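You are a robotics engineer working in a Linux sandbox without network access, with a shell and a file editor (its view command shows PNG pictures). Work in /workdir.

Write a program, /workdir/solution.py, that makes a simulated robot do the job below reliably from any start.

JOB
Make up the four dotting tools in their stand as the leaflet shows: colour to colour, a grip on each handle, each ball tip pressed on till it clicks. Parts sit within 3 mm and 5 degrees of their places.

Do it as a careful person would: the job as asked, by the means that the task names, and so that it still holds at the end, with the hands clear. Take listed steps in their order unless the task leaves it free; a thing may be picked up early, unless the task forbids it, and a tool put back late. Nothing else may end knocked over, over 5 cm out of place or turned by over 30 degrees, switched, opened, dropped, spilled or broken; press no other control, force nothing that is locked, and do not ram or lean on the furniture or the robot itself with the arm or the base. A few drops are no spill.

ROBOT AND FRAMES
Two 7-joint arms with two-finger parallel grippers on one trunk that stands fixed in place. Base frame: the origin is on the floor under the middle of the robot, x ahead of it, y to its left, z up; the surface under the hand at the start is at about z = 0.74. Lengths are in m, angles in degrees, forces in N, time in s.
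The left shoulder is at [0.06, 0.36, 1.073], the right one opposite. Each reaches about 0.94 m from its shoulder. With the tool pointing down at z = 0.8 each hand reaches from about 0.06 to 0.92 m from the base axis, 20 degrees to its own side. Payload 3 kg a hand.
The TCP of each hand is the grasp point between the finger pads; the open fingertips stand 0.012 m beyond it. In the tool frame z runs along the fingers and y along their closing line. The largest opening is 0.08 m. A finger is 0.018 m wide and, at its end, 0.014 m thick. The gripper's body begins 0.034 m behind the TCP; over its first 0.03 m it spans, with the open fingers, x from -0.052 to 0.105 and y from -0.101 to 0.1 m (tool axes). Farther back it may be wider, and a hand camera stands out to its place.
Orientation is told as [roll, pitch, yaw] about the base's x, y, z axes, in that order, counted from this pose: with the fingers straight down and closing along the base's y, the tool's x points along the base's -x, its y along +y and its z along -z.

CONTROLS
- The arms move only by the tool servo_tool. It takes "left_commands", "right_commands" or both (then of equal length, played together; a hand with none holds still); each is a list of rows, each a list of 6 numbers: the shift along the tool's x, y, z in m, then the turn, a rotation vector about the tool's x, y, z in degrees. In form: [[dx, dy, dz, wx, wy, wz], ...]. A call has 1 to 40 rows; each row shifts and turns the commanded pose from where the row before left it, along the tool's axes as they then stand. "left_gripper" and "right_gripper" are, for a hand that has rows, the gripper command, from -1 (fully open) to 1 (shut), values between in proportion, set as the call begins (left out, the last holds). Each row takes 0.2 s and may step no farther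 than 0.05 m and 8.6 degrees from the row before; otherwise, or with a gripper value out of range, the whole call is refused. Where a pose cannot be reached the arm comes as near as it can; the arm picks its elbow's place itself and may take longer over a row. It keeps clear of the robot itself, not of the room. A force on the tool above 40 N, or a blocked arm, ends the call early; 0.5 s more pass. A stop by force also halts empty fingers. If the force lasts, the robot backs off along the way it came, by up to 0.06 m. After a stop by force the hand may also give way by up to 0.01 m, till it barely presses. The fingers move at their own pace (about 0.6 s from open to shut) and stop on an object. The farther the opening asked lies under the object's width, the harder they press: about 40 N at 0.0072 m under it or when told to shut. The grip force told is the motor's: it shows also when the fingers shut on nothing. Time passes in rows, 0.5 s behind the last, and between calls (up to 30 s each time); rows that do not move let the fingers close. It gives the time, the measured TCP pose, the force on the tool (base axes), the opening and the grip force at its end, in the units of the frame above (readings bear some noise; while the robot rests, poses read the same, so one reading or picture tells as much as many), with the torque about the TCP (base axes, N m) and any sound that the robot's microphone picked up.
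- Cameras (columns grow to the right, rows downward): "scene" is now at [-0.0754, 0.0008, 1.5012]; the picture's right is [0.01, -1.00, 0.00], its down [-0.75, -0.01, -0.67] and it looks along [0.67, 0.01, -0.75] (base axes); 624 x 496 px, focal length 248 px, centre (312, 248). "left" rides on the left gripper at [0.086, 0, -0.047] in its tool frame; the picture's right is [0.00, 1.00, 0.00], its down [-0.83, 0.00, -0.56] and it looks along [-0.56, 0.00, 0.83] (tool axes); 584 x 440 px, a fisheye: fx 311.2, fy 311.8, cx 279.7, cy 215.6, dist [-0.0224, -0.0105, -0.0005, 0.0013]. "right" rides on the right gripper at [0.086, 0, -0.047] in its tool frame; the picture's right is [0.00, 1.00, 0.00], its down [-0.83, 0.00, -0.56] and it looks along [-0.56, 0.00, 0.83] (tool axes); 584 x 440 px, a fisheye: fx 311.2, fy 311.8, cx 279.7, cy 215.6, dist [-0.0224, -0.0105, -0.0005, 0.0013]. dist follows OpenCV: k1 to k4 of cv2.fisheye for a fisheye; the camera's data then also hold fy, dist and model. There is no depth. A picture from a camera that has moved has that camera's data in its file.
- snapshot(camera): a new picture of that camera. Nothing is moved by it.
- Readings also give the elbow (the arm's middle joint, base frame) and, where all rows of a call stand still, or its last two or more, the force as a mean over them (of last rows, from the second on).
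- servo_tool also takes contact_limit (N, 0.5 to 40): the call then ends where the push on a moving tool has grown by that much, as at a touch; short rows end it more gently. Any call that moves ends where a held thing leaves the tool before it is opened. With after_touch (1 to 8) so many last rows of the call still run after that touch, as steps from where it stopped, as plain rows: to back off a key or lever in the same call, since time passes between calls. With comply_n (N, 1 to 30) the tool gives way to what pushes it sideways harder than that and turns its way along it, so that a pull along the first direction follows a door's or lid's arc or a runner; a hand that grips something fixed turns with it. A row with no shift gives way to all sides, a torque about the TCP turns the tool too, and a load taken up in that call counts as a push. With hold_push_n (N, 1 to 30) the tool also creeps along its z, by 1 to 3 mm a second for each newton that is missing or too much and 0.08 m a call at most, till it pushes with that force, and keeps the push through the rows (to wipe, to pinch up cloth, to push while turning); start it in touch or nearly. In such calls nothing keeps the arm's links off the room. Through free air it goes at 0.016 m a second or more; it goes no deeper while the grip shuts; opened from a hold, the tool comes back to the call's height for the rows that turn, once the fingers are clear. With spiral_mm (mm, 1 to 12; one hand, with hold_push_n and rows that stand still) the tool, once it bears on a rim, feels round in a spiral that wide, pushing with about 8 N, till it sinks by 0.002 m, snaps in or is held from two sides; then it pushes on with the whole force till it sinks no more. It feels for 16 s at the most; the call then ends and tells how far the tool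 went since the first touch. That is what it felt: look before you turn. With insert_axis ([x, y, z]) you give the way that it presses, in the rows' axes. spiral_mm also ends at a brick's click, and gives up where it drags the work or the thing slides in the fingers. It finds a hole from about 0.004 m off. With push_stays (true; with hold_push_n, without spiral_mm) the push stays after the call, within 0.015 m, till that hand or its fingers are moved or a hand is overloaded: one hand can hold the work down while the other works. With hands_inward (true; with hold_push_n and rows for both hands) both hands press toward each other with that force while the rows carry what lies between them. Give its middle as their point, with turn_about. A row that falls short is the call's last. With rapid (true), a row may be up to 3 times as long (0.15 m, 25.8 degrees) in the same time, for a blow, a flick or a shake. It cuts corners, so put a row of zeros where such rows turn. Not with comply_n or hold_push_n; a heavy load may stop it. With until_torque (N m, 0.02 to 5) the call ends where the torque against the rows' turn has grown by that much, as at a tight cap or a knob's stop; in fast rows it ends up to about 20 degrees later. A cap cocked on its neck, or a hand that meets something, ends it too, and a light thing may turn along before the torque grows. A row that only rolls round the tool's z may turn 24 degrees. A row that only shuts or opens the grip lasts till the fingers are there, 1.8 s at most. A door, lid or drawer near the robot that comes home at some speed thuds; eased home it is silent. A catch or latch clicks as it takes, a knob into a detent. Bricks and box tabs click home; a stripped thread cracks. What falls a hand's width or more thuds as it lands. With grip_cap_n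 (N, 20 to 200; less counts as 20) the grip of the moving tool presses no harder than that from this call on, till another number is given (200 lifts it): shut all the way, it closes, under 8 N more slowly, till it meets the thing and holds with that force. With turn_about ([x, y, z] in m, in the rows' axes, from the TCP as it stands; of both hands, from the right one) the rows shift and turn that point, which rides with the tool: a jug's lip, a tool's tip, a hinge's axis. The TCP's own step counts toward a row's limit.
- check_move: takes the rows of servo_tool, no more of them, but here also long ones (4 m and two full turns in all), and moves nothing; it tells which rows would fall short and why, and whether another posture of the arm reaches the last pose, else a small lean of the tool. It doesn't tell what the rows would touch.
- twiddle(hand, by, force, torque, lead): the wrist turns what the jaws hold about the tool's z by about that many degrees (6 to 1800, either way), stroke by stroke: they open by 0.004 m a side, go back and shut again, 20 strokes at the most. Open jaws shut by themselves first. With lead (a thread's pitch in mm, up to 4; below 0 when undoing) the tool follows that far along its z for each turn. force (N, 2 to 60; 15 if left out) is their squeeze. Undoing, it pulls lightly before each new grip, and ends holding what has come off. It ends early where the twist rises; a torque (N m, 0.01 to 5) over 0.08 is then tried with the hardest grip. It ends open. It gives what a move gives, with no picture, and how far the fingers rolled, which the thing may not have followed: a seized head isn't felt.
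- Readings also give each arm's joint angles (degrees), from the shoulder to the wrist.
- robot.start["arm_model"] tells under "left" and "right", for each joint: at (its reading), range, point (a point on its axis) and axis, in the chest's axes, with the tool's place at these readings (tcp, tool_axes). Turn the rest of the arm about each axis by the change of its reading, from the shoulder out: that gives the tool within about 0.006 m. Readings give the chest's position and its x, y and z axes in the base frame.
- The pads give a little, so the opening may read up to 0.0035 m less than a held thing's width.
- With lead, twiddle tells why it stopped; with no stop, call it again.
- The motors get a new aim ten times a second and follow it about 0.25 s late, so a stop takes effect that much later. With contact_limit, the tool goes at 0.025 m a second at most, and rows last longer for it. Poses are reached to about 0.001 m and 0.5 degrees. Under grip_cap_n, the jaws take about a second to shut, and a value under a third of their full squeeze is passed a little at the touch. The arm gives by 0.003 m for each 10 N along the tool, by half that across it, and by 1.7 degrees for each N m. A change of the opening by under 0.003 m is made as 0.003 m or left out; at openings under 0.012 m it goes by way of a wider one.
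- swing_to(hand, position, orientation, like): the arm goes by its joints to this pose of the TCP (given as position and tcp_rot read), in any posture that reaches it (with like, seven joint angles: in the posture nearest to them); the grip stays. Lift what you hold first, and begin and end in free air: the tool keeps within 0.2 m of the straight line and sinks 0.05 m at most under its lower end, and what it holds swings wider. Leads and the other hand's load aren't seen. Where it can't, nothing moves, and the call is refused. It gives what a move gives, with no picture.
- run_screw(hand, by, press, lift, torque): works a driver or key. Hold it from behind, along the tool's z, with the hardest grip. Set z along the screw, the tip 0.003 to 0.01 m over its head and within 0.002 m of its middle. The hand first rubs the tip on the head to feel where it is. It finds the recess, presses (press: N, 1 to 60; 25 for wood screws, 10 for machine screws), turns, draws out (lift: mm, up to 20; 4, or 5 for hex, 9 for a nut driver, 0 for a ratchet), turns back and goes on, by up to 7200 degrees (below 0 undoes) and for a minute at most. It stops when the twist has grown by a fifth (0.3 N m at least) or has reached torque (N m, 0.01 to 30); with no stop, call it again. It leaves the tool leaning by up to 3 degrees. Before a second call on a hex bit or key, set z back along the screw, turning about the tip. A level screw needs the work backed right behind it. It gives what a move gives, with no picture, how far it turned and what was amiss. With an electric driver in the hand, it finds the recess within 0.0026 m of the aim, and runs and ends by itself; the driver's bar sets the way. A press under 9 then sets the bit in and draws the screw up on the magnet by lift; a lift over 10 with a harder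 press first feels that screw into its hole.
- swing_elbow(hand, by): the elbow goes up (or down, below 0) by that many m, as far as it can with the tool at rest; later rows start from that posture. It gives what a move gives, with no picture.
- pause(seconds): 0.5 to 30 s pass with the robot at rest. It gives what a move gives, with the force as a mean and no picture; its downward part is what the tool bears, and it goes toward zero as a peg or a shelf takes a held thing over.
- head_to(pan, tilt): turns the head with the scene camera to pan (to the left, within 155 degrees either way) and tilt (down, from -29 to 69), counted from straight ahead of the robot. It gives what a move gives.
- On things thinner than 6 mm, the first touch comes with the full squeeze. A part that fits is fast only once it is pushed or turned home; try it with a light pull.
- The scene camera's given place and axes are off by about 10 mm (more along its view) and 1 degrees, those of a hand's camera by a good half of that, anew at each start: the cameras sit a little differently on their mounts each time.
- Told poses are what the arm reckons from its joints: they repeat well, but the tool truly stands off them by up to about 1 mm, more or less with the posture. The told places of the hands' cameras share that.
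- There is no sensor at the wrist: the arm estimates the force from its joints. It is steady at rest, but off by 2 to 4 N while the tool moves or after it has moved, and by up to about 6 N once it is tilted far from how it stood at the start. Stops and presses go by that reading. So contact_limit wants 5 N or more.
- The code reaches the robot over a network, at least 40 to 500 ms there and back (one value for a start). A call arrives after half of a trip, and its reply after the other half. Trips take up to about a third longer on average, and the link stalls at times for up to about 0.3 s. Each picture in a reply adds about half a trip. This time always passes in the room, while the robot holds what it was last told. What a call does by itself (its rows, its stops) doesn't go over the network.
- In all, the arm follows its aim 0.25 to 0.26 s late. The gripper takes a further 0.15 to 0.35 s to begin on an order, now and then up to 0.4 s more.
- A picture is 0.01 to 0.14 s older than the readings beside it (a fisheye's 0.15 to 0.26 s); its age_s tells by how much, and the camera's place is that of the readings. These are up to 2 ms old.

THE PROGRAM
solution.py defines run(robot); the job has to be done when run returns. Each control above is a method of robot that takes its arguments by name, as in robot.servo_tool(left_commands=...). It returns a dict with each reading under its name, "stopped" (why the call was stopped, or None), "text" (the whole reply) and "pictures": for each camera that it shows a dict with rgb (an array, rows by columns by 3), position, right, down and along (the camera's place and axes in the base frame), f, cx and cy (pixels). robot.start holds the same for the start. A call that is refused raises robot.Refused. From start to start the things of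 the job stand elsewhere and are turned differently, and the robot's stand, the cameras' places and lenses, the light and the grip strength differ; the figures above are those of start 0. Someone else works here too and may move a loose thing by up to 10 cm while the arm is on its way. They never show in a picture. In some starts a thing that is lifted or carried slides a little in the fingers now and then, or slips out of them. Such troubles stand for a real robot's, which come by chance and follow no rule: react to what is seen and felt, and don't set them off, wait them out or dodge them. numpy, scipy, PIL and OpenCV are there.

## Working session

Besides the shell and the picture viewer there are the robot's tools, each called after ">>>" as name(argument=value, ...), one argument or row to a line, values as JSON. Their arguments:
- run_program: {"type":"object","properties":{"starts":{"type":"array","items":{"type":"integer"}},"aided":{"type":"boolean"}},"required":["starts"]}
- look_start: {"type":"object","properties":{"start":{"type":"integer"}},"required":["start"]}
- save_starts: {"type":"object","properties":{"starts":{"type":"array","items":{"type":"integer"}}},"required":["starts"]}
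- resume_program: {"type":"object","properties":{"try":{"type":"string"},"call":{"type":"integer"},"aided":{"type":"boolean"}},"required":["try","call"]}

Start 0 reads:
t: 0.0
left_position: [0.5208, 0.1013, 1.0413]
left_tcp_rot: [0.0, 0.0, 0.1]
left_contact_force: [0.0, 0.0, 0.0]
left_wrist_torque: [0.0, 0.0, 0.0]
left_grip_width: 0.0801
left_gripper_force: 0.1
left_joint angles: [22.2, -1.4, 7.1, 124.8, 0.2, 56.6, 29.2]
left_elbow: [0.1248, 0.3231, 1.3911]
right_position: [0.5062, -0.284, 0.9928]
right_tcp_rot: [0.0, 0.0, 0.0]
right_contact_force: [0.0, 0.0, 0.0]
right_wrist_torque: [0.0, 0.0, 0.0]
right_grip_width: 0.0801
right_gripper_force: 0.1
right_joint angles: [5.2, -10.2, 4.4, 142.7, 1.1, 47.4, 8.8]
right_elbow: [0.085, -0.3511, 1.3989]
chest position: [-0.0001, -0.0001, 1.0732]
chest axes: [[1.0, 0.0004, 0.0], [-0.0004, 1.0, 0.0], [0.0, 0.0, 1.0]]
head pan, tilt: [0.6, 48.3]
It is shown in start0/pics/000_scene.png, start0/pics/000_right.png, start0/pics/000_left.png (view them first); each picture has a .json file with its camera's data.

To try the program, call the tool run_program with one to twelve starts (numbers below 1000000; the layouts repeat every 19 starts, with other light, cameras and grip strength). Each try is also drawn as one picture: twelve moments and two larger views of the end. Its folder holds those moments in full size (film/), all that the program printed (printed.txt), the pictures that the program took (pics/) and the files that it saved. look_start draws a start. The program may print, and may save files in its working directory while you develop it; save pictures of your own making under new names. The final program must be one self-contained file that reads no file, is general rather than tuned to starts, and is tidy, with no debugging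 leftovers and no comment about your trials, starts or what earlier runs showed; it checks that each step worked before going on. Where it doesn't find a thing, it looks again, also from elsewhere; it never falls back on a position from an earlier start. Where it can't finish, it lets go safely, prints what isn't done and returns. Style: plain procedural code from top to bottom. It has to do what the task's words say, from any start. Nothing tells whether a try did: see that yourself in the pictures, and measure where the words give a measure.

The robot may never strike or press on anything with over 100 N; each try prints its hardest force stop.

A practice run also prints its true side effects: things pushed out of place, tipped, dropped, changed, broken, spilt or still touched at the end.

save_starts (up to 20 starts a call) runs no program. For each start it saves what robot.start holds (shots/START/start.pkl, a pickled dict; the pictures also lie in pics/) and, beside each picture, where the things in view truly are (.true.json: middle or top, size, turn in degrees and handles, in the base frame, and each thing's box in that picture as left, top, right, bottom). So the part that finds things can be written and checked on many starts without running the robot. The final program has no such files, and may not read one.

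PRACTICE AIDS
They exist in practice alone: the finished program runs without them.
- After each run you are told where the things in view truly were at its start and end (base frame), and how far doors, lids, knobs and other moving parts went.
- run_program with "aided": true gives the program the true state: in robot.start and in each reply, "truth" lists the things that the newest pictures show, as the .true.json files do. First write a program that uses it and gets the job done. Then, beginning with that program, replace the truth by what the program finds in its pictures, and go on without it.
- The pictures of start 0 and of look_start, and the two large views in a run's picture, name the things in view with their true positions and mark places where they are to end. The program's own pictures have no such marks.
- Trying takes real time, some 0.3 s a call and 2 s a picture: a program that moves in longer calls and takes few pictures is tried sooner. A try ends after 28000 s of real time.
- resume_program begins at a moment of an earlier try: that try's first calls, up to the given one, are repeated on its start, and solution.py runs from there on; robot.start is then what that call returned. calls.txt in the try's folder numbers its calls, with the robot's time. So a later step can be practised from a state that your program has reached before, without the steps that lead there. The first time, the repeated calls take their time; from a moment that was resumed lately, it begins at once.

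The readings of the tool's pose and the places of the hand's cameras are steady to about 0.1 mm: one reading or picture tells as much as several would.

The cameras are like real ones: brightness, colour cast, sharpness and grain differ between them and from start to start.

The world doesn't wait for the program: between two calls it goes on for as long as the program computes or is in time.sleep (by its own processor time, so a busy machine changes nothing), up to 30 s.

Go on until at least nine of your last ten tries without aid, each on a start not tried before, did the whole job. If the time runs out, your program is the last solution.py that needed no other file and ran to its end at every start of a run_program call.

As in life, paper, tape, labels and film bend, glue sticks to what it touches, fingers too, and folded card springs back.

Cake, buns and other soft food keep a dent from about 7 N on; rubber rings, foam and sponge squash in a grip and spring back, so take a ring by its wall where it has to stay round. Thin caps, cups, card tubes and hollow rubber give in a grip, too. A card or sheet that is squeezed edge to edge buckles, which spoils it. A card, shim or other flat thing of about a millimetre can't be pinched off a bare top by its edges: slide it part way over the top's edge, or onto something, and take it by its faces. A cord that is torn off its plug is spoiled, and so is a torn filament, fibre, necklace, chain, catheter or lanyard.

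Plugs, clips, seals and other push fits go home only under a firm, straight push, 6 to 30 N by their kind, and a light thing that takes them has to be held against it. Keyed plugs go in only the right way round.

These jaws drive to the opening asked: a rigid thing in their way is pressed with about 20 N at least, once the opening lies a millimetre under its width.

```bash
cd /workdir; ls -laR . | head -50; cat start0/pics/*.json; nproc; free -g; python3 -c "import cv2, numpy, scipy; print(cv2.__version__, numpy.__version__, scipy.__version__)"
```

```text
.:
total 16
drwxr-xr-x  4 agent agent 4096 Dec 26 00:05 .
drwxr-xr-x 22 root  root  4096 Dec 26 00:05 ..
drwxr-xr-x  2 agent agent 4096 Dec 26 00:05 pics
drwxr-xr-x  3 agent agent 4096 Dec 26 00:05 start0

./pics:
total 8
drwxr-xr-x 2 agent agent 4096 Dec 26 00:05 .
drwxr-xr-x 4 agent agent 4096 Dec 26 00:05 ..

./start0:
total 12
drwxr-xr-x 3 agent agent 4096 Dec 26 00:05 .
drwxr-xr-x 4 agent agent 4096 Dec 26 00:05 ..
drwxr-xr-x 2 agent agent 4096 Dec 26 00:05 pics

./start0/pics:
total 1236
drwxr-xr-x 2 agent agent   4096 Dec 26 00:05 .
drwxr-xr-x 3 agent agent   4096 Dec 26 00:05 ..
-rw-r--r-- 1 agent agent    270 Jan  1  1970 000_left.json
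-rw-r--r-- 1 agent agent 387856 Jan  1  1970 000_left.png
-rw-r--r-- 1 agent agent    274 Jan  1  1970 000_right.json
-rw-r--r-- 1 agent agent 377925 Jan  1  1970 000_right.png
-rw-r--r-- 1 agent agent    199 Jan  1  1970 000_scene.json
-rw-r--r-- 1 agent agent 473211 Jan  1  1970 000_scene.png
{"position": [0.4343, 0.1009, 1.0883], "right": [-0.0012, 1.0, 0.0004], "down": [0.827, 0.0008, 0.5622], "along": [0.5622, 0.001, -0.827], "f": 311.2, "cx": 279.7, "cy": 215.6, "fy": 311.8, "dist": [-0.0224, -0.0105, -0.0005, 0.0013], "model": "fisheye", "age_s": 0.252}{"position": [0.4197, -0.2849, 1.0402], "right": [-0.0008, 1.0, 0.0006], "down": [0.8268, 0.0003, 0.5626], "along": [0.5626, 0.0009, -0.8268], "f": 311.2, "cx": 279.7, "cy": 215.6, "fy": 311.8, "dist": [-0.0224, -0.0105, -0.0005, 0.0013], "model": "fisheye", "age_s": 0.203}{"position": [-0.0754, 0.0008, 1.5012], "right": [0.0103, -0.9999, 0.0], "down": [-0.7464, -0.0077, -0.6655], "along": [0.6654, 0.0069, -0.7464], "f": 247.6, "cx": 312.0, "cy": 248.0, "age_s": 0.041}2
               total        used        free      shared  buff/cache   available
Mem:               3           0           3           0           0           3
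Swap:              0           0           0
4.12.0 2.3.5 1.16.1
```

View /workdir/start0/pics/000_scene.png

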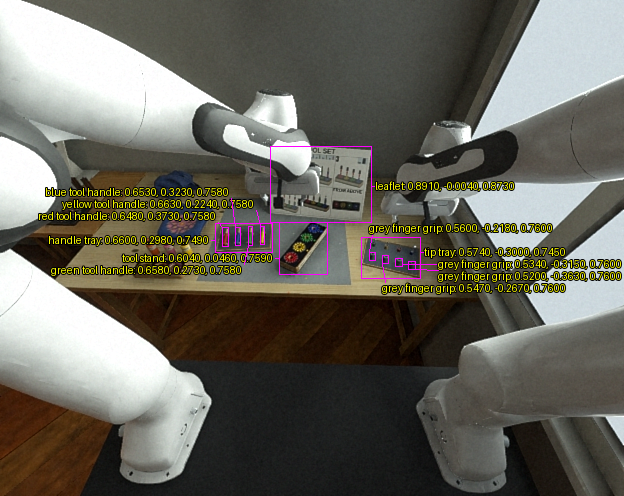

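View /workdir/start0/pics/000_right.png

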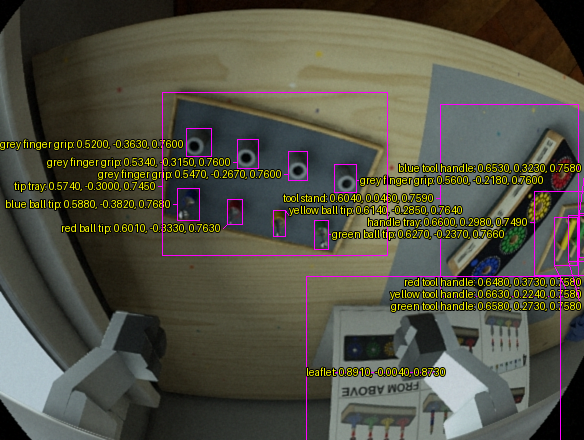

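View /workdir/start0/pics/000_left.png

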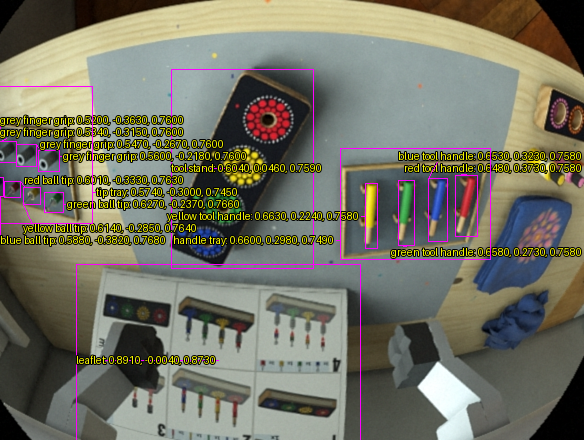

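>>> save_starts(
  starts=[0,1,2,3,4,5,6,7,8,9,10,11,12,13,14,15,16,17,18],
)

```text
shots/0: start.pkl, pics/000_scene.true.json, pics/000_right.true.json, pics/000_left.true.json
shots/1: start.pkl, pics/000_scene.true.json, pics/000_right.true.json, pics/000_left.true.json
shots/2: start.pkl, pics/000_scene.true.json, pics/000_right.true.json, pics/000_left.true.json
shots/3: start.pkl, pics/000_scene.true.json, pics/000_right.true.json, pics/000_left.true.json
shots/4: start.pkl, pics/000_scene.true.json, pics/000_right.true.json, pics/000_left.true.json
shots/5: start.pkl, pics/000_scene.true.json, pics/000_right.true.json, pics/000_left.true.json
shots/6: start.pkl, pics/000_scene.true.json, pics/000_right.true.json, pics/000_left.true.json
shots/7: start.pkl, pics/000_scene.true.json, pics/000_right.true.json, pics/000_left.true.json
shots/8: start.pkl, pics/000_scene.true.json, pics/000_right.true.json, pics/000_left.true.json
shots/9: start.pkl, pics/000_scene.true.json, pics/000_right.true.json, pics/000_left.true.json
shots/10: start.pkl, pics/000_scene.true.json, pics/000_right.true.json, pics/000_left.true.json
shots/11: start.pkl, pics/000_scene.true.json, pics/000_right.true.json, pics/000_left.true.json
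shots/12: start.pkl, pics/000_scene.true.json, pics/000_right.true.json, pics/000_left.true.json
shots/13: start.pkl, pics/000_scene.true.json, pics/000_right.true.json, pics/000_left.true.json
shots/14: start.pkl, pics/000_scene.true.json, pics/000_right.true.json, pics/000_left.true.json
shots/15: start.pkl, pics/000_scene.true.json, pics/000_right.true.json, pics/000_left.true.json
shots/16: start.pkl, pics/000_scene.true.json, pics/000_right.true.json, pics/000_left.true.json
shots/17: start.pkl, pics/000_scene.true.json, pics/000_right.true.json, pics/000_left.true.json
shots/18: start.pkl, pics/000_scene.true.json, pics/000_right.true.json, pics/000_left.true.json
```

>>> look_start(
  start=1,
)

```text
t: 0.0
left_position: [0.5362, 0.1732, 1.0929]
left_tcp_rot: [0.0, 0.0, 0.0]
left_contact_force: [0.0, 0.0, 0.0]
left_wrist_torque: [0.0, 0.0, 0.0]
left_grip_width: 0.0799
left_gripper_force: 0.1
left_joint angles: [16.4, -7.1, 4.9, 123.4, 0.7, 63.6, 20.9]
left_elbow: [0.0989, 0.341, 1.3968]
right_position: [0.4422, -0.2664, 1.0496]
right_tcp_rot: [0.0, 0.0, 0.0]
right_contact_force: [0.0, 0.0, 0.0]
right_wrist_torque: [0.0, 0.0, 0.0]
right_grip_width: 0.0799
right_gripper_force: 0.1
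right_joint angles: [7.6, -25.8, 5.9, 148.2, 3.0, 57.5, 11.3]
right_elbow: [-0.0039, -0.3599, 1.3931]
chest position: [-0.0, -0.0, 1.0729]
chest axes: [[1.0, 0.0004, 0.0], [-0.0004, 1.0, 0.0], [0.0, 0.0, 1.0]]
head pan, tilt: [1.9, 41.0]
pictures: runs/002_start1/pics/000_scene.png, runs/002_start1/pics/000_right.png, runs/002_start1/pics/000_left.png
```

```bash
cd /workdir; ls -R shots/0 runs; for f in shots/0/pics/*.true.json; do echo $f; cat $f; echo; done; python3 -c "
import pickle
d=pickle.load(open('shots/0/start.pkl','rb'))
for k,v in d.items():
    if k=='pictures':
        for c,p in v.items(): print(c,{a:(b if a!='rgb' else b.shape) for a,b in p.items()})
    else: print(k,repr(v))
"
```

```text
runs:
002_start1

runs/002_start1:
pics

runs/002_start1/pics:
000_left.json
000_left.png
000_right.json
000_right.png
000_scene.json
000_scene.png

shots/0:
pics
start.pkl

shots/0/pics:
000_left.json
000_left.png
000_left.true.json
000_right.json
000_right.png
000_right.true.json
000_scene.json
000_scene.png
000_scene.true.json
shots/0/pics/000_left.true.json
{"time_s": 0.0, "things": [{"name": "tool stand", "centre": [0.604, 0.046, 0.759], "size": [0.25, 0.08, 0.038], "yaw": -28.0, "tilt": 0, "foot_top_z": [0.74, 0.778], "box": [171, 69, 313, 268]}, {"name": "red tool handle", "centre": [0.648, 0.373, 0.758], "size": [0.013, 0.013, 0.101], "yaw": 96.0, "tilt": 90, "foot_top_z": [0.751, 0.765], "box": [455, 175, 477, 236]}, {"name": "grey finger grip", "centre": [0.56, -0.218, 0.76], "size": [0.018, 0.018, 0.029], "yaw": -105.0, "tilt": 0, "foot_top_z": [0.745, 0.774], "box": [38, 150, 59, 171]}, {"name": "yellow tool handle", "centre": [0.663, 0.224, 0.758], "size": [0.013, 0.013, 0.101], "yaw": 96.0, "tilt": 90, "foot_top_z": [0.751, 0.766], "box": [365, 183, 377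, 248]}, {"name": "grey finger grip", "centre": [0.547, -0.267, 0.76], "size": [0.018, 0.018, 0.029], "yaw": -105.0, "tilt": 0, "foot_top_z": [0.745, 0.774], "box": [16, 144, 36, 166]}, {"name": "green tool handle", "centre": [0.658, 0.273, 0.758], "size": [0.013, 0.013, 0.101], "yaw": 96.0, "tilt": 90, "foot_top_z": [0.751, 0.765], "box": [398, 180, 414, 245]}, {"name": "grey finger grip", "centre": [0.534, -0.315, 0.76], "size": [0.018, 0.018, 0.029], "yaw": -105.0, "tilt": 0, "foot_top_z": [0.745, 0.774], "box": [-4, 141, 16, 162]}, {"name": "blue tool handle", "centre": [0.653, 0.323, 0.758], "size": [0.013, 0.013, 0.101], "yaw": 96.0, "tilt": 90, "foot_top_z": [0.751, 0.765], "box": [428, 178, 447, 241]}, {"name": "grey finger grip", "centre": [0.52, -0.363, 0.76], "size": [0.018, 0.018, 0.029], "yaw": -105.0, "tilt": 0, "foot_top_z": [0.745, 0.774], "box": [-20, 138, -2, 158]}, {"name": "red ball tip", "centre": [0.601, -0.333, 0.763], "size": [0.014, 0.014, 0.037], "yaw": 75.0, "tilt": 0, "foot_top_z": [0.745, 0.782], "box": [4, 181, 20, 197]}, {"name": "yellow ball tip", "centre": [0.614, -0.285, 0.764], "size": [0.014, 0.014, 0.039], "yaw": 75.0, "tilt": 0, "foot_top_z": [0.745, 0.784], "box": [23, 187, 40, 204]}, {"name": "green ball tip", "centre": [0.627, -0.237, 0.766], "size": [0.014, 0.014, 0.042], "yaw": 75.0, "tilt": 0, "foot_top_z": [0.745, 0.787], "box": [44, 192, 63, 212]}, {"name": "blue ball tip", "centre": [0.588, -0.382, 0.768], "size": [0.014, 0.014, 0.046], "yaw": 75.0, "tilt": 0, "foot_top_z": [0.745, 0.791], "box": [-16, 177, 3, 196]}, {"name": "tip tray", "centre": [0.574, -0.3, 0.745], "size": [0.22, 0.15, 0.011], "yaw": -105.0, "tilt": 0, "foot_top_z": [0.74, 0.751], "box": [-29, 86, 92, 223]}, {"name": "handle tray", "centre": [0.66, 0.298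, 0.749], "size": [0.22, 0.15, 0.019], "yaw": -84.0, "tilt": 0, "foot_top_z": [0.74, 0.759], "box": [340, 148, 490, 259]}, {"name": "leaflet", "centre": [0.891, -0.004, 0.873], "size": [0.42, 0.193, 0.265], "yaw": -96.0, "tilt": 0, "foot_top_z": [0.74, 1.005], "box": [76, 264, 360, 462]}]}
shots/0/pics/000_right.true.json
{"time_s": 0.0, "things": [{"name": "tool stand", "centre": [0.604, 0.046, 0.759], "size": [0.25, 0.08, 0.038], "yaw": -28.0, "tilt": 0, "foot_top_z": [0.74, 0.778], "box": [440, 104, 578, 296]}, {"name": "red tool handle", "centre": [0.648, 0.373, 0.758], "size": [0.013, 0.013, 0.101], "yaw": 96.0, "tilt": 90, "foot_top_z": [0.751, 0.765], "box": [590, 211, 610, 253]}, {"name": "grey finger grip", "centre": [0.56, -0.218, 0.76], "size": [0.018, 0.018, 0.029], "yaw": -105.0, "tilt": 0, "foot_top_z": [0.745, 0.774], "box": [334, 164, 356, 192]}, {"name": "yellow tool handle", "centre": [0.663, 0.224, 0.758], "size": [0.013, 0.013, 0.101], "yaw": 96.0, "tilt": 90, "foot_top_z": [0.751, 0.766], "box": [554, 217, 577, 265]}, {"name": "grey finger grip", "centre": [0.547, -0.267, 0.76], "size": [0.018, 0.018, 0.029], "yaw": -105.0, "tilt": 0, "foot_top_z": [0.745, 0.774], "box": [288, 151, 307, 180]}, {"name": "green tool handle", "centre": [0.658, 0.273, 0.758], "size": [0.013, 0.013, 0.101], "yaw": 96.0, "tilt": 90, "foot_top_z": [0.751, 0.765], "box": [568, 215, 590, 261]}, {"name": "grey finger grip", "centre": [0.534, -0.315, 0.76], "size": [0.018, 0.018, 0.029], "yaw": -105.0, "tilt": 0, "foot_top_z": [0.745, 0.774], "box": [237, 139, 258, 168]}, {"name": "blue tool handle", "centre": [0.653, 0.323, 0.758], "size": [0.013, 0.013, 0.101], "yaw": 96.0, "tilt": 90, "foot_top_z": [0.751, 0.765], "box": [579, 213, 600, 257]}, {"name": "grey finger grip", "centre":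 [0.52, -0.363, 0.76], "size": [0.018, 0.018, 0.029], "yaw": -105.0, "tilt": 0, "foot_top_z": [0.745, 0.774], "box": [186, 128, 211, 156]}, {"name": "red ball tip", "centre": [0.601, -0.333, 0.763], "size": [0.014, 0.014, 0.037], "yaw": 75.0, "tilt": 0, "foot_top_z": [0.745, 0.782], "box": [227, 199, 242, 224]}, {"name": "yellow ball tip", "centre": [0.614, -0.285, 0.764], "size": [0.014, 0.014, 0.039], "yaw": 75.0, "tilt": 0, "foot_top_z": [0.745, 0.784], "box": [273, 210, 285, 236]}, {"name": "green ball tip", "centre": [0.627, -0.237, 0.766], "size": [0.014, 0.014, 0.042], "yaw": 75.0, "tilt": 0, "foot_top_z": [0.745, 0.787], "box": [314, 220, 328, 249]}, {"name": "blue ball tip", "centre": [0.588, -0.382, 0.768], "size": [0.014, 0.014, 0.046], "yaw": 75.0, "tilt": 0, "foot_top_z": [0.745, 0.791], "box": [177, 188, 199, 220]}, {"name": "tip tray", "centre": [0.574, -0.3, 0.745], "size": [0.22, 0.15, 0.011], "yaw": -105.0, "tilt": 0, "foot_top_z": [0.74, 0.751], "box": [162, 92, 387, 255]}, {"name": "handle tray", "centre": [0.66, 0.298, 0.749], "size": [0.22, 0.15, 0.019], "yaw": -84.0, "tilt": 0, "foot_top_z": [0.74, 0.759], "box": [534, 191, 614, 275]}, {"name": "leaflet", "centre": [0.891, -0.004, 0.873], "size": [0.42, 0.193, 0.265], "yaw": -96.0, "tilt": 0, "foot_top_z": [0.74, 1.005], "box": [306, 276, 560, 463]}]}
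shots/0/pics/000_scene.true.json
{"time_s": 0.0, "things": [{"name": "tool stand", "centre": [0.604, 0.046, 0.759], "size": [0.25, 0.08, 0.038], "yaw": -28.0, "tilt": 0, "foot_top_z": [0.74, 0.778], "box": [279, 222, 327, 274]}, {"name": "red tool handle", "centre": [0.648, 0.373, 0.758], "size": [0.013, 0.013, 0.101], "yaw": 96.0, "tilt": 90, "foot_top_z": [0.751, 0.765], "box": [222, 227, 228, 246]}, {"name": "grey finger grip", "centre": [0.56, -0.218, 0.76], "size": [0.018, 0.018, 0.029], "yaw": -105.0, "tilt": 0, "foot_top_z": [0.745, 0.774], "box": [369, 252, 375, 260]}, {"name": "yellow tool handle", "centre": [0.663, 0.224, 0.758], "size": [0.013, 0.013, 0.101], "yaw": 96.0, "tilt": 90, "foot_top_z": [0.751, 0.766], "box": [260, 226, 264, 244]}, {"name": "grey finger grip", "centre": [0.547, -0.267, 0.76], "size": [0.018, 0.018, 0.029], "yaw": -105.0, "tilt": 0, "foot_top_z": [0.745, 0.774], "box": [382, 255, 388, 263]}, {"name": "green tool handle", "centre": [0.658, 0.273, 0.758], "size": [0.013, 0.013, 0.101], "yaw": 96.0, "tilt": 90, "foot_top_z": [0.751, 0.765], "box": [248, 226, 252, 245]}, {"name": "grey finger grip", "centre": [0.534, -0.315, 0.76], "size": [0.018, 0.018, 0.029], "yaw": -105.0, "tilt": 0, "foot_top_z": [0.745, 0.774], "box": [395, 258, 402, 266]}, {"name": "blue tool handle", "centre": [0.653, 0.323, 0.758], "size": [0.013, 0.013, 0.101], "yaw": 96.0, "tilt": 90, "foot_top_z": [0.751, 0.765], "box": [235, 227, 240, 245]}, {"name": "grey finger grip", "centre": [0.52, -0.363, 0.76], "size": [0.018, 0.018, 0.029], "yaw": -105.0, "tilt": 0, "foot_top_z": [0.745, 0.774], "box": [408, 261, 415, 269]}, {"name": "red ball tip", "centre": [0.601, -0.333, 0.763], "size": [0.014, 0.014, 0.037], "yaw": 75.0, "tilt": 0, "foot_top_z": [0.745, 0.782]},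 {"name": "yellow ball tip", "centre": [0.614, -0.285, 0.764], "size": [0.014, 0.014, 0.039], "yaw": 75.0, "tilt": 0, "foot_top_z": [0.745, 0.784]}, {"name": "green ball tip", "centre": [0.627, -0.237, 0.766], "size": [0.014, 0.014, 0.042], "yaw": 75.0, "tilt": 0, "foot_top_z": [0.745, 0.787]}, {"name": "blue ball tip", "centre": [0.588, -0.382, 0.768], "size": [0.014, 0.014, 0.046], "yaw": 75.0, "tilt": 0, "foot_top_z": [0.745, 0.791]}, {"name": "tip tray", "centre": [0.574, -0.3, 0.745], "size": [0.22, 0.15, 0.011], "yaw": -105.0, "tilt": 0, "foot_top_z": [0.74, 0.751], "box": [361, 237, 420, 278]}, {"name": "handle tray", "centre": [0.66, 0.298, 0.749], "size": [0.22, 0.15, 0.019], "yaw": -84.0, "tilt": 0, "foot_top_z": [0.74, 0.759], "box": [215, 223, 272, 252]}, {"name": "leaflet", "centre": [0.891, -0.004, 0.873], "size": [0.42, 0.193, 0.265], "yaw": -96.0, "tilt": 0, "foot_top_z": [0.74, 1.005], "box": [270, 146, 371, 222]}]}
stopped None
text 't: 0.0\nleft_position: [0.5208, 0.1013, 1.0413]\nleft_tcp_rot: [0.0, 0.0, 0.1]\nleft_contact_force: [0.0, 0.0, 0.0]\nleft_wrist_torque: [0.0, 0.0, 0.0]\nleft_grip_width: 0.0801\nleft_gripper_force: 0.1\nleft_joint angles: [22.2, -1.4, 7.1, 124.8, 0.2, 56.6, 29.2]\nleft_elbow: [0.1248, 0.3231, 1.3911]\nright_position: [0.5062, -0.284, 0.9928]\nright_tcp_rot: [0.0, 0.0, 0.0]\nright_contact_force: [0.0, 0.0, 0.0]\nright_wrist_torque: [0.0, 0.0, 0.0]\nright_grip_width: 0.0801\nright_gripper_force: 0.1\nright_joint angles: [5.2, -10.2, 4.4, 142.7, 1.1, 47.4, 8.8]\nright_elbow: [0.085, -0.3511, 1.3989]\nchest position: [-0.0001, -0.0001, 1.0732]\nchest axes: [[1.0, 0.0004, 0.0], [-0.0004, 1.0, 0.0], [0.0, 0.0, 1.0]]\nhead pan, tilt: [0.6, 48.3]'
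t 0.0
left_position [0.5208, 0.1013, 1.0413]
left_tcp_rot [0.0, 0.0, 0.1]
left_contact_force [0.0, 0.0, 0.0]
left_wrist_torque [0.0, 0.0, 0.0]
left_grip_width 0.0801
left_gripper_force 0.1
left_joint angles [22.2, -1.4, 7.1, 124.8, 0.2, 56.6, 29.2]
left_elbow [0.1248, 0.3231, 1.3911]
right_position [0.5062, -0.284, 0.9928]
right_tcp_rot [0.0, 0.0, 0.0]
right_contact_force [0.0, 0.0, 0.0]
right_wrist_torque [0.0, 0.0, 0.0]
right_grip_width 0.0801
right_gripper_force 0.1
right_joint angles [5.2, -10.2, 4.4, 142.7, 1.1, 47.4, 8.8]
right_elbow [0.085, -0.3511, 1.3989]
chest position [-0.0001, -0.0001, 1.0732]
chest axes [[1.0, 0.0004, 0.0], [-0.0004, 1.0, 0.0], [0.0, 0.0, 1.0]]
head pan, tilt [0.6, 48.3]
scene {'position': array([-7.5400e-02,  8.0000e-04,  1.5012e+00]), 'right': array([ 0.0103, -0.9999,  0.    ]), 'down': array([-0.7464, -0.0077, -0.6655]), 'along': array([ 0.6654,  0.0069, -0.7464]), 'f': 247.6, 'cx': 312.0, 'cy': 248.0, 'age_s': 0.041, 'rgb': (496, 624, 3)}
right {'position': array([ 0.4197, -0.2849,  1.0402]), 'right': array([-8.e-04,  1.e+00,  6.e-04]), 'down': array([8.268e-01, 3.000e-04, 5.626e-01]), 'along': array([ 0.5626,  0.0009, -0.8268]), 'f': 311.2, 'cx': 279.7, 'cy': 215.6, 'fy': 311.8, 'dist': array([-0.0224, -0.0105, -0.0005,  0.0013]), 'model': 'fisheye', 'age_s': 0.203, 'rgb': (440, 584, 3)}
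left {'position': array([0.4343, 0.1009, 1.0883]), 'right': array([-1.2e-03,  1.0e+00,  4.0e-04]), 'down': array([8.270e-01, 8.000e-04, 5.622e-01]), 'along': array([ 0.5622,  0.001 , -0.827 ]), 'f': 311.2, 'cx': 279.7, 'cy': 215.6, 'fy': 311.8, 'dist': array([-0.0224, -0.0105, -0.0005,  0.0013]), 'model': 'fisheye', 'age_s': 0.252, 'rgb': (440, 584, 3)}
arm_model {'left': {'at': [22.16, -1.42, 7.14, 124.84, 0.21, 56.58, 29.22], 'range': [[-164.0, 164.0], [-99.0, 99.0], [-164.0, 164.0], [6.0, 174.0], [-164.0, 164.0], [-33.0, 179.0], [-209.0, 119.0]], 'point': [[0.06, 0.36, 0.0], [0.06, 0.36, 0.0], [0.0527, 0.363, 0.3159], [0.1247, 0.3226, 0.3179], [0.444, 0.1439, 0.1753], [0.444, 0.1439, 0.1753], [0.5208, 0.101, 0.0683]], 'axis': [[0.0, 0.0, -1.0], [0.3772, 0.9261, 0.0], [0.023, -0.0094, -0.9997], [0.4894, 0.872, 0.0031], [-0.7286, 0.407, 0.5508], [0.4877, 0.873, 0.0], [0.0, 0.0, 1.0]], 'slides': [False, False, False, False, False, False, False], 'tcp': [0.5208, 0.101, -0.0317], 'tool_axes': [[-1.0, -0.0005, 0.0], [-0.0005, 1.0, 0.0], [0.0, 0.0, -1.0]]}, 'right': {'at': [5.22, -10.16, 4.39, 142.69, 1.06, 47.4, 8.82], 'range': [[-164.0, 164.0], [-99.0, 99.0], [-164.0, 164.0], [6.0, 174.0], [-164.0, 164.0], [-33.0, 179.0], [-209.0, 119.0]], 'point': [[0.06, -0.36, 0.0], [0.06, -0.36, 0.0], [0.0045, -0.3651, 0.311], [0.0845, -0.3514, 0.3256], [0.4189, -0.2979, 0.1266], [0.4189, -0.2979, 0.1266], [0.506, -0.2844, 0.0197]], 'axis': [[0.0, 0.0, 1.0], [-0.091, 0.9958, 0.0], [-0.1757, -0.0161, 0.9843], [-0.1658, 0.9861, -0.0135], [0.7279, 0.1131, -0.6763], [-0.1534, 0.9882, 0.0002], [0.0008, 0.0003, -1.0]], 'slides': [False, False, False, False, False, False, False], 'tcp': [0.5061, -0.2844, -0.0803], 'tool_axes': [[-1.0, -0.0001, -0.0008], [-0.0001, 1.0, 0.0003], [0.0008, 0.0003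, -1.0]]}}
```

View /workdir/runs/002_start1/pics/000_scene.png

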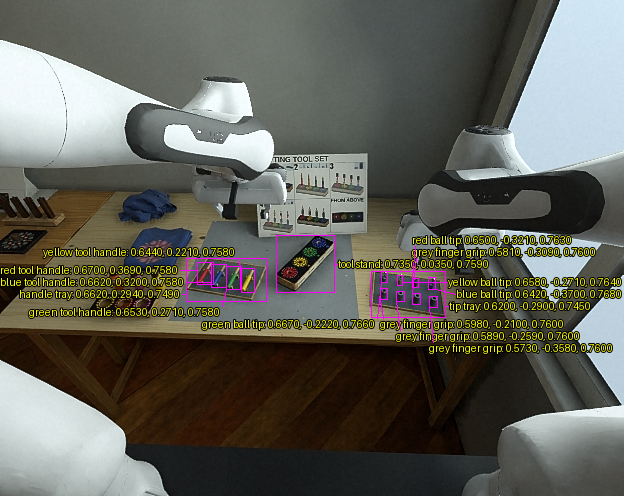

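```bash
cd /workdir; cat > tab.py <<'E'
import json,pickle,glob
for s in range(19):
    T={}
    g=[]
    for c in ['scene','left','right']:
        for t in json.load(open(f'shots/{s}/pics/000_{c}.true.json'))['things']:
            if t['name']=='grey finger grip':
                if t['centre'] not in g: g.append(t['centre'])
            else: T[t['name']]=t
    d=pickle.load(open(f'shots/{s}/start.pkl','rb'))
    print('==',s,d['left_position'],d['right_position'],d['head pan, tilt'],d['chest position'], d['left_tcp_rot'], d['right_tcp_rot'])
    for k in ['tool stand','handle tray','tip tray','leaflet']:
        if k in T: print('   ',k,T[k]['centre'],T[k]['yaw'],T[k]['size'])
    print('    handles',[(k.split()[0],v['centre'],v['yaw'],v['size'][2]) for k,v in T.items() if 'tool handle' in k])
    print('    tips',[(k.split()[0],v['centre'],v['size'][2]) for k,v in T.items() if 'ball' in k])
    print('    others',[k for k in T if 'ball' not in k and 'tool handle' not in k and k not in ['tool stand','handle tray','tip tray','leaflet']], len(g))
E
python3 tab.py
python3 -c "
from PIL import Image
import pickle
for c in ['scene','left','right']:
    ims=[Image.fromarray(pickle.load(open(f'shots/{s}/start.pkl','rb'))['pictures'][c]['rgb']) for s in range(19)]
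    w,h=ims[0].size
    M=Image.new('RGB',(w*5,h*4))
    for i,im in enumerate(ims): M.paste(im,((i%5)*w,(i//5)*h))
    M.resize((w*5*2//3,h*4*2//3),Image.LANCZOS).save(f'pics/all_{c}.png')
"
```

```text
== 0 [0.5208, 0.1013, 1.0413] [0.5062, -0.284, 0.9928] [0.6, 48.3] [-0.0001, -0.0001, 1.0732] [0.0, 0.0, 0.1] [0.0, 0.0, 0.0]
    tool stand [0.604, 0.046, 0.759] -28.0 [0.25, 0.08, 0.038]
    handle tray [0.66, 0.298, 0.749] -84.0 [0.22, 0.15, 0.019]
    tip tray [0.574, -0.3, 0.745] -105.0 [0.22, 0.15, 0.011]
    leaflet [0.891, -0.004, 0.873] -96.0 [0.42, 0.193, 0.265]
    handles [('red', [0.648, 0.373, 0.758], 96.0, 0.101), ('yellow', [0.663, 0.224, 0.758], 96.0, 0.101), ('green', [0.658, 0.273, 0.758], 96.0, 0.101), ('blue', [0.653, 0.323, 0.758], 96.0, 0.101)]
    tips [('red', [0.601, -0.333, 0.763], 0.037), ('yellow', [0.614, -0.285, 0.764], 0.039), ('green', [0.627, -0.237, 0.766], 0.042), ('blue', [0.588, -0.382, 0.768], 0.046)]
    others [] 4
== 1 [0.5362, 0.1732, 1.0929] [0.4422, -0.2664, 1.0496] [1.9, 41.0] [-0.0, -0.0, 1.0729] [0.0, 0.0, 0.0] [0.0, 0.0, 0.0]
    tool stand [0.735, 0.035, 0.759] -31.0 [0.25, 0.08, 0.038]
    handle tray [0.662, 0.294, 0.749] -100.0 [0.22, 0.15, 0.019]
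    tip tray [0.62, -0.29, 0.745] -100.0 [0.22, 0.15, 0.011]
    handles [('red', [0.67, 0.369, 0.758], 80.0, 0.101), ('yellow', [0.644, 0.221, 0.758], 80.0, 0.101), ('green', [0.653, 0.271, 0.758], 80.0, 0.101), ('blue', [0.662, 0.32, 0.758], 80.0, 0.101)]
    tips [('red', [0.65, -0.321, 0.763], 0.037), ('yellow', [0.658, -0.271, 0.764], 0.039), ('green', [0.667, -0.222, 0.766], 0.042), ('blue', [0.642, -0.37, 0.768], 0.046)]
    others [] 4
== 2 [0.5474, 0.1202, 1.1002] [0.4605, -0.3811, 1.088] [-3.1, 48.4] [-0.0001, -0.0002, 1.073] [0.0, 0.0, 0.0] [0.0, 0.0, 0.0]
    tool stand [0.598, -0.055, 0.759] -155.0 [0.25, 0.08, 0.038]
    handle tray [0.525, 0.228, 0.749] -96.0 [0.22, 0.15, 0.019]
    tip tray [0.542, -0.299, 0.745] -79.0 [0.22, 0.15, 0.011]
    handles [('red', [0.529, 0.303, 0.758], 84.0, 0.101), ('yellow', [0.513, 0.154, 0.758], 84.0, 0.101), ('green', [0.518, 0.204, 0.758], 84.0, 0.101), ('blue', [0.524, 0.254, 0.758], 84.0, 0.101)]
    tips [('red', [0.581, -0.317, 0.763], 0.037), ('yellow', [0.571, -0.268, 0.764], 0.039), ('green', [0.562, -0.219, 0.766], 0.042), ('blue', [0.59, -0.366, 0.768], 0.046)]
    others [] 4
== 3 [0.53, 0.0927, 1.0948] [0.5798, -0.366, 0.9997] [3.2, 32.4] [0.0002, -0.0, 1.0731] [0.0, 0.0, 0.0] [0.0, 0.0, 0.0]
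    tool stand [0.868, 0.019, 0.759] 94.0 [0.25, 0.08, 0.038]
    handle tray [0.709, 0.248, 0.749] -87.0 [0.22, 0.15, 0.019]
    tip tray [0.793, -0.262, 0.745] -74.0 [0.22, 0.15, 0.011]
    handles [('red', [0.701, 0.323, 0.758], 93.0, 0.101), ('yellow', [0.709, 0.173, 0.758], 93.0, 0.101), ('green', [0.706, 0.223, 0.758], 93.0, 0.101), ('blue', [0.703, 0.273, 0.758], 93.0, 0.101)]
    tips [('red', [0.833, -0.277, 0.763], 0.037), ('yellow', [0.82, -0.229, 0.764], 0.039), ('green', [0.807, -0.18, 0.766], 0.042), ('blue', [0.847, -0.325, 0.768], 0.046)]
    others [] 4
== 4 [0.6231, 0.0237, 0.9944] [0.4293, -0.3463, 1.0177] [-3.7, 45.3] [-0.0002, -0.0001, 1.073] [0.0, 0.0, 0.0] [0.0, 0.0, 0.0]
    tool stand [0.763, -0.136, 0.759] 98.0 [0.25, 0.08, 0.038]
    handle tray [0.703, 0.177, 0.749] -104.0 [0.22, 0.15, 0.019]
    tip tray [0.579, -0.319, 0.745] -98.0 [0.22, 0.15, 0.011]
    leaflet [0.945, -0.017, 0.873] -90.0 [0.42, 0.193, 0.265]
    handles [('red', [0.716, 0.252, 0.758], 76.0, 0.101), ('yellow', [0.681, 0.106, 0.758], 76.0, 0.101), ('green', [0.693, 0.155, 0.758], 76.0, 0.101), ('blue', [0.705, 0.203, 0.758], 76.0, 0.101)]
    tips [('red', [0.61, -0.349, 0.763], 0.037), ('yellow', [0.617, -0.299, 0.764], 0.039), ('green', [0.624, -0.25, 0.766], 0.042), ('blue', [0.603, -0.398, 0.768], 0.046)]
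    others [] 4
== 5 [0.5114, 0.1014, 1.0787] [0.5874, -0.288, 1.0771] [-1.3, 45.5] [-0.0, -0.0001, 1.073] [0.0, 0.0, -0.1] [0.0, 0.0, 0.0]
    tool stand [0.701, 0.055, 0.759] -19.0 [0.25, 0.08, 0.038]
    handle tray [0.734, 0.282, 0.749] -77.0 [0.22, 0.15, 0.019]
    tip tray [0.644, -0.229, 0.745] -79.0 [0.22, 0.15, 0.011]
    handles [('red', [0.713, 0.355, 0.758], 103.0, 0.101), ('yellow', [0.746, 0.209, 0.758], 103.0, 0.101), ('green', [0.735, 0.257, 0.758], 103.0, 0.101), ('blue', [0.724, 0.306, 0.758], 103.0, 0.101)]
    tips [('red', [0.683, -0.246, 0.763], 0.037), ('yellow', [0.673, -0.197, 0.764], 0.039), ('green', [0.663, -0.148, 0.766], 0.042), ('blue', [0.693, -0.295, 0.768], 0.046)]
    others [] 4
== 6 [0.4085, 0.0404, 1.0877] [0.5061, -0.4447, 1.0536] [-7.5, 47.5] [-0.0003, 0.0001, 1.0729] [0.2, -0.2, -0.1] [0.0, 0.0, 0.0]
    tool stand [0.672, -0.026, 0.759] 89.0 [0.25, 0.08, 0.038]
    handle tray [0.542, 0.256, 0.749] -113.0 [0.22, 0.15, 0.019]
    tip tray [0.553, -0.37, 0.745] -98.0 [0.22, 0.15, 0.011]
    handles [('red', [0.568, 0.327, 0.758], 67.0, 0.101), ('yellow', [0.509, 0.189, 0.758], 67.0, 0.101), ('green', [0.529, 0.235, 0.758], 67.0, 0.101), ('blue', [0.548, 0.281, 0.758], 67.0, 0.101)]
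    tips [('red', [0.584, -0.4, 0.763], 0.037), ('yellow', [0.592, -0.35, 0.764], 0.039), ('green', [0.599, -0.301, 0.766], 0.042), ('blue', [0.577, -0.449, 0.768], 0.046)]
    others [] 4
== 7 [0.6605, 0.0378, 1.0687] [0.4425, -0.2807, 1.0091] [-7.9, 47.0] [0.0, 0.0001, 1.073] [0.0, 0.0, 0.1] [0.0, -0.1, 0.1]
    tool stand [0.744, -0.034, 0.759] 128.0 [0.25, 0.08, 0.038]
    handle tray [0.616, 0.222, 0.749] -84.0 [0.22, 0.15, 0.019]
    tip tray [0.673, -0.355, 0.745] -95.0 [0.22, 0.15, 0.011]
    leaflet [0.999, -0.037, 0.873] -100.0 [0.42, 0.193, 0.265]
    handles [('red', [0.604, 0.296, 0.758], 96.0, 0.101), ('yellow', [0.619, 0.147, 0.758], 96.0, 0.101), ('green', [0.614, 0.197, 0.758], 96.0, 0.101), ('blue', [0.609, 0.247, 0.758], 96.0, 0.101)]
    tips [('red', [0.706, -0.383, 0.763], 0.037), ('yellow', [0.71, -0.333, 0.764], 0.039), ('green', [0.714, -0.283, 0.766], 0.042), ('blue', [0.702, -0.433, 0.768], 0.046)]
    others [] 4
== 8 [0.618, 0.143, 1.0045] [0.4538, -0.2959, 1.0317] [-0.1, 48.4] [0.0001, 0.0001, 1.0732] [0.0, 0.0, 0.0] [0.0, 0.1, 0.0]
    tool stand [0.626, -0.015, 0.759] 48.0 [0.25, 0.08, 0.038]
    handle tray [0.558, 0.264, 0.749] -75.0 [0.22, 0.15, 0.019]
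    tip tray [0.519, -0.29, 0.745] -79.0 [0.22, 0.15, 0.011]
    leaflet [0.893, -0.05, 0.873] -87.0 [0.42, 0.193, 0.265]
    handles [('red', [0.534, 0.335, 0.758], 105.0, 0.101), ('yellow', [0.574, 0.191, 0.758], 105.0, 0.101), ('green', [0.56, 0.239, 0.758], 105.0, 0.101), ('blue', [0.547, 0.287, 0.758], 105.0, 0.101)]
    tips [('red', [0.558, -0.308, 0.763], 0.037), ('yellow', [0.549, -0.259, 0.764], 0.039), ('green', [0.539, -0.21, 0.766], 0.042), ('blue', [0.567, -0.357, 0.768], 0.046)]
    others [] 4
== 9 [0.5649, 0.1009, 1.0923] [0.4221, -0.311, 1.0102] [3.2, 47.6] [-0.0001, -0.0001, 1.0731] [-0.1, -0.1, 0.1] [0.0, 0.0, 0.0]
    tool stand [0.725, 0.05, 0.759] 176.0 [0.25, 0.08, 0.038]
    handle tray [0.688, 0.296, 0.749] -59.0 [0.22, 0.15, 0.019]
    tip tray [0.636, -0.263, 0.745] -112.0 [0.22, 0.15, 0.011]
    handles [('red', [0.645, 0.358, 0.758], 121.0, 0.101), ('yellow', [0.723, 0.23, 0.758], 121.0, 0.101), ('green', [0.697, 0.273, 0.758], 121.0, 0.101), ('blue', [0.671, 0.315, 0.758], 121.0, 0.101)]
    tips [('red', [0.659, -0.299, 0.763], 0.037), ('yellow', [0.678, -0.253, 0.764], 0.039), ('green', [0.697, -0.207, 0.766], 0.042), ('blue', [0.64, -0.346, 0.768], 0.046)]
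    others [] 4
== 10 [0.4089, 0.0353, 1.0931] [0.4829, -0.4118, 1.0735] [-4.2, 45.0] [0.0001, 0.0, 1.0731] [0.1, -0.1, 0.0] [0.0, 0.0, 0.0]
    tool stand [0.684, -0.007, 0.759] -20.0 [0.25, 0.08, 0.038]
    tip tray [0.596, -0.32, 0.745] -90.0 [0.22, 0.15, 0.011]
    handles [('red', [0.626, 0.327, 0.758], 113.0, 0.101), ('yellow', [0.686, 0.189, 0.758], 113.0, 0.101), ('green', [0.666, 0.235, 0.758], 113.0, 0.101), ('blue', [0.646, 0.281, 0.758], 113.0, 0.101)]
    tips [('red', [0.631, -0.345, 0.763], 0.037), ('yellow', [0.631, -0.295, 0.764], 0.039), ('green', [0.631, -0.245, 0.766], 0.042), ('blue', [0.631, -0.395, 0.768], 0.046)]
    others [] 4
== 11 [0.5422, 0.1085, 1.102] [0.4402, -0.3761, 1.0166] [0.5, 44.3] [0.0001, -0.0001, 1.073] [0.0, -0.1, 0.0] [0.0, -0.1, -0.1]
    tool stand [0.731, -0.027, 0.759] 57.0 [0.25, 0.08, 0.038]
    handle tray [0.69, 0.307, 0.749] -57.0 [0.22, 0.15, 0.019]
    tip tray [0.632, -0.311, 0.745] -113.0 [0.22, 0.15, 0.011]
    handles [('red', [0.645, 0.369, 0.758], 123.0, 0.101), ('yellow', [0.726, 0.242, 0.758], 123.0, 0.101), ('green', [0.699, 0.284, 0.758], 123.0, 0.101), ('blue', [0.672, 0.326, 0.758], 123.0, 0.101)]
    tips [('red', [0.655, -0.347, 0.763], 0.037), ('yellow', [0.674, -0.301, 0.764], 0.039), ('green', [0.693, -0.255, 0.766], 0.042), ('blue', [0.636, -0.393, 0.768], 0.046)]
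    others [] 4
== 12 [0.5683, 0.1554, 1.0399] [0.5013, -0.3815, 1.0454] [2.2, 47.7] [0.0001, 0.0, 1.0729] [0.0, 0.0, 0.1] [0.0, 0.1, 0.1]
    tool stand [0.622, 0.028, 0.759] 155.0 [0.25, 0.08, 0.038]
    handle tray [0.539, 0.296, 0.749] -68.0 [0.22, 0.15, 0.019]
    tip tray [0.556, -0.297, 0.745] -70.0 [0.22, 0.15, 0.011]
    leaflet [0.887, -0.014, 0.873] -87.0 [0.42, 0.193, 0.265]
    handles [('red', [0.506, 0.364, 0.758], 112.0, 0.101), ('yellow', [0.563, 0.225, 0.758], 112.0, 0.101), ('green', [0.544, 0.272, 0.758], 112.0, 0.101), ('blue', [0.525, 0.318, 0.758], 112.0, 0.101)]
    tips [('red', [0.597, -0.308, 0.763], 0.037), ('yellow', [0.58, -0.261, 0.764], 0.039), ('green', [0.563, -0.214, 0.766], 0.042), ('blue', [0.614, -0.355, 0.768], 0.046)]
    others [] 4
== 13 [0.6104, 0.1289, 1.0446] [0.4506, -0.275, 1.0658] [-2.1, 44.1] [0.0, 0.0001, 1.073] [0.0, 0.0, 0.0] [0.0, 0.0, 0.0]
    tool stand [0.787, -0.025, 0.759] 105.0 [0.25, 0.08, 0.038]
    handle tray [0.611, 0.254, 0.749] -68.0 [0.22, 0.15, 0.019]
    tip tray [0.651, -0.306, 0.745] -103.0 [0.22, 0.15, 0.011]
    leaflet [0.989, 0.048, 0.873] -87.0 [0.42, 0.193, 0.265]
    handles [('red', [0.579, 0.322, 0.758], 112.0, 0.101), ('yellow', [0.635, 0.183, 0.758], 112.0, 0.101), ('green', [0.616, 0.229, 0.758], 112.0, 0.101), ('blue', [0.598, 0.275, 0.758], 112.0, 0.101)]
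    tips [('red', [0.68, -0.338, 0.763], 0.037), ('yellow', [0.691, -0.289, 0.764], 0.039), ('green', [0.701, -0.241, 0.766], 0.042), ('blue', [0.669, -0.387, 0.768], 0.046)]
    others [] 4
== 14 [0.5541, 0.1822, 1.0425] [0.505, -0.2536, 1.0126] [3.3, 44.0] [0.0002, -0.0002, 1.0731] [0.0, 0.0, 0.0] [0.0, 0.0, 0.1]
    tool stand [0.716, 0.002, 0.759] 166.0 [0.25, 0.08, 0.038]
    handle tray [0.75, 0.301, 0.749] -74.0 [0.22, 0.15, 0.019]
    tip tray [0.66, -0.238, 0.745] -78.0 [0.22, 0.15, 0.011]
    handles [('red', [0.725, 0.372, 0.758], 106.0, 0.101), ('yellow', [0.767, 0.229, 0.758], 107.0, 0.101), ('green', [0.753, 0.276, 0.758], 106.0, 0.101), ('blue', [0.739, 0.324, 0.758], 106.0, 0.101)]
    tips [('red', [0.699, -0.255, 0.763], 0.037), ('yellow', [0.688, -0.206, 0.764], 0.039), ('green', [0.678, -0.157, 0.766], 0.042), ('blue', [0.71, -0.304, 0.768], 0.046)]
    others ['yellow fabric paint'] 4
== 15 [0.5957, 0.2087, 1.0398] [0.5647, -0.3357, 1.062] [6.2, 44.6] [-0.0, 0.0, 1.0731] [0.0, 0.0, 0.1] [0.1, -0.1, 0.0]
    tool stand [0.701, 0.056, 0.759] 22.0 [0.25, 0.08, 0.038]
    handle tray [0.616, 0.298, 0.749] -103.0 [0.22, 0.15, 0.019]
    tip tray [0.66, -0.235, 0.745] -68.0 [0.22, 0.15, 0.011]
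    handles [('red', [0.628, 0.372, 0.758], 77.0, 0.101), ('yellow', [0.594, 0.226, 0.758], 77.0, 0.101), ('green', [0.606, 0.275, 0.758], 77.0, 0.101), ('blue', [0.617, 0.324, 0.758], 77.0, 0.101)]
    tips [('red', [0.701, -0.245, 0.763], 0.037), ('yellow', [0.683, -0.199, 0.764], 0.039), ('green', [0.665, -0.152, 0.766], 0.042), ('blue', [0.72, -0.292, 0.768], 0.046)]
    others ['yellow fabric paint'] 4
== 16 [0.4823, 0.0515, 1.0325] [0.5292, -0.4059, 1.061] [-2.0, 42.6] [0.0, -0.0, 1.0728] [0.0, 0.0, 0.0] [0.0, 0.1, 0.0]
    tool stand [0.749, -0.039, 0.759] 175.0 [0.25, 0.08, 0.038]
    handle tray [0.73, 0.244, 0.749] -97.0 [0.22, 0.15, 0.019]
    tip tray [0.748, -0.348, 0.745] -101.0 [0.22, 0.15, 0.011]
    handles [('red', [0.735, 0.32, 0.758], 83.0, 0.101), ('yellow', [0.716, 0.171, 0.758], 83.0, 0.101), ('green', [0.722, 0.221, 0.758], 83.0, 0.101), ('blue', [0.728, 0.27, 0.758], 83.0, 0.101)]
    tips [('red', [0.777, -0.379, 0.763], 0.037), ('yellow', [0.787, -0.33, 0.764], 0.039), ('green', [0.796, -0.281, 0.766], 0.042), ('blue', [0.768, -0.428, 0.768], 0.046)]
    others [] 4
== 17 [0.5918, 0.1307, 1.0438] [0.5618, -0.3518, 1.0011] [-0.7, 44.2] [-0.0, -0.0, 1.073] [0.0, 0.0, 0.0] [0.0, 0.0, 0.1]
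    tool stand [0.744, 0.016, 0.759] 44.0 [0.25, 0.08, 0.038]
    handle tray [0.679, 0.306, 0.749] -84.0 [0.22, 0.15, 0.019]
    tip tray [0.724, -0.304, 0.745] -103.0 [0.22, 0.15, 0.011]
    handles [('red', [0.667, 0.381, 0.758], 96.0, 0.101), ('yellow', [0.682, 0.232, 0.758], 96.0, 0.101), ('green', [0.677, 0.282, 0.758], 96.0, 0.101), ('blue', [0.672, 0.331, 0.758], 96.0, 0.101)]
    tips [('red', [0.752, -0.336, 0.763], 0.037), ('yellow', [0.764, -0.288, 0.764], 0.039), ('green', [0.775, -0.239, 0.766], 0.042), ('blue', [0.741, -0.385, 0.768], 0.046)]
    others [] 4
== 18 [0.5007, 0.1219, 1.0303] [0.4927, -0.2445, 1.0451] [-0.7, 37.6] [-0.0002, -0.0, 1.0731] [0.0, 0.1, 0.0] [0.0, 0.0, 0.0]
    tool stand [0.752, 0.019, 0.759] -27.0 [0.25, 0.08, 0.038]
    tip tray [0.697, -0.261, 0.745] -60.0 [0.22, 0.15, 0.011]
    handles [('red', [0.79, 0.369, 0.758], 98.0, 0.101), ('yellow', [0.81, 0.22, 0.758], 98.0, 0.101), ('green', [0.803, 0.269, 0.758], 98.0, 0.101), ('blue', [0.797, 0.319, 0.758], 98.0, 0.101)]
    tips [('red', [0.74, -0.266, 0.763], 0.037), ('yellow', [0.715, -0.222, 0.764], 0.039), ('green', [0.691, -0.179, 0.766], 0.042), ('blue', [0.765, -0.309, 0.768], 0.046)]
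    others [] 4
```

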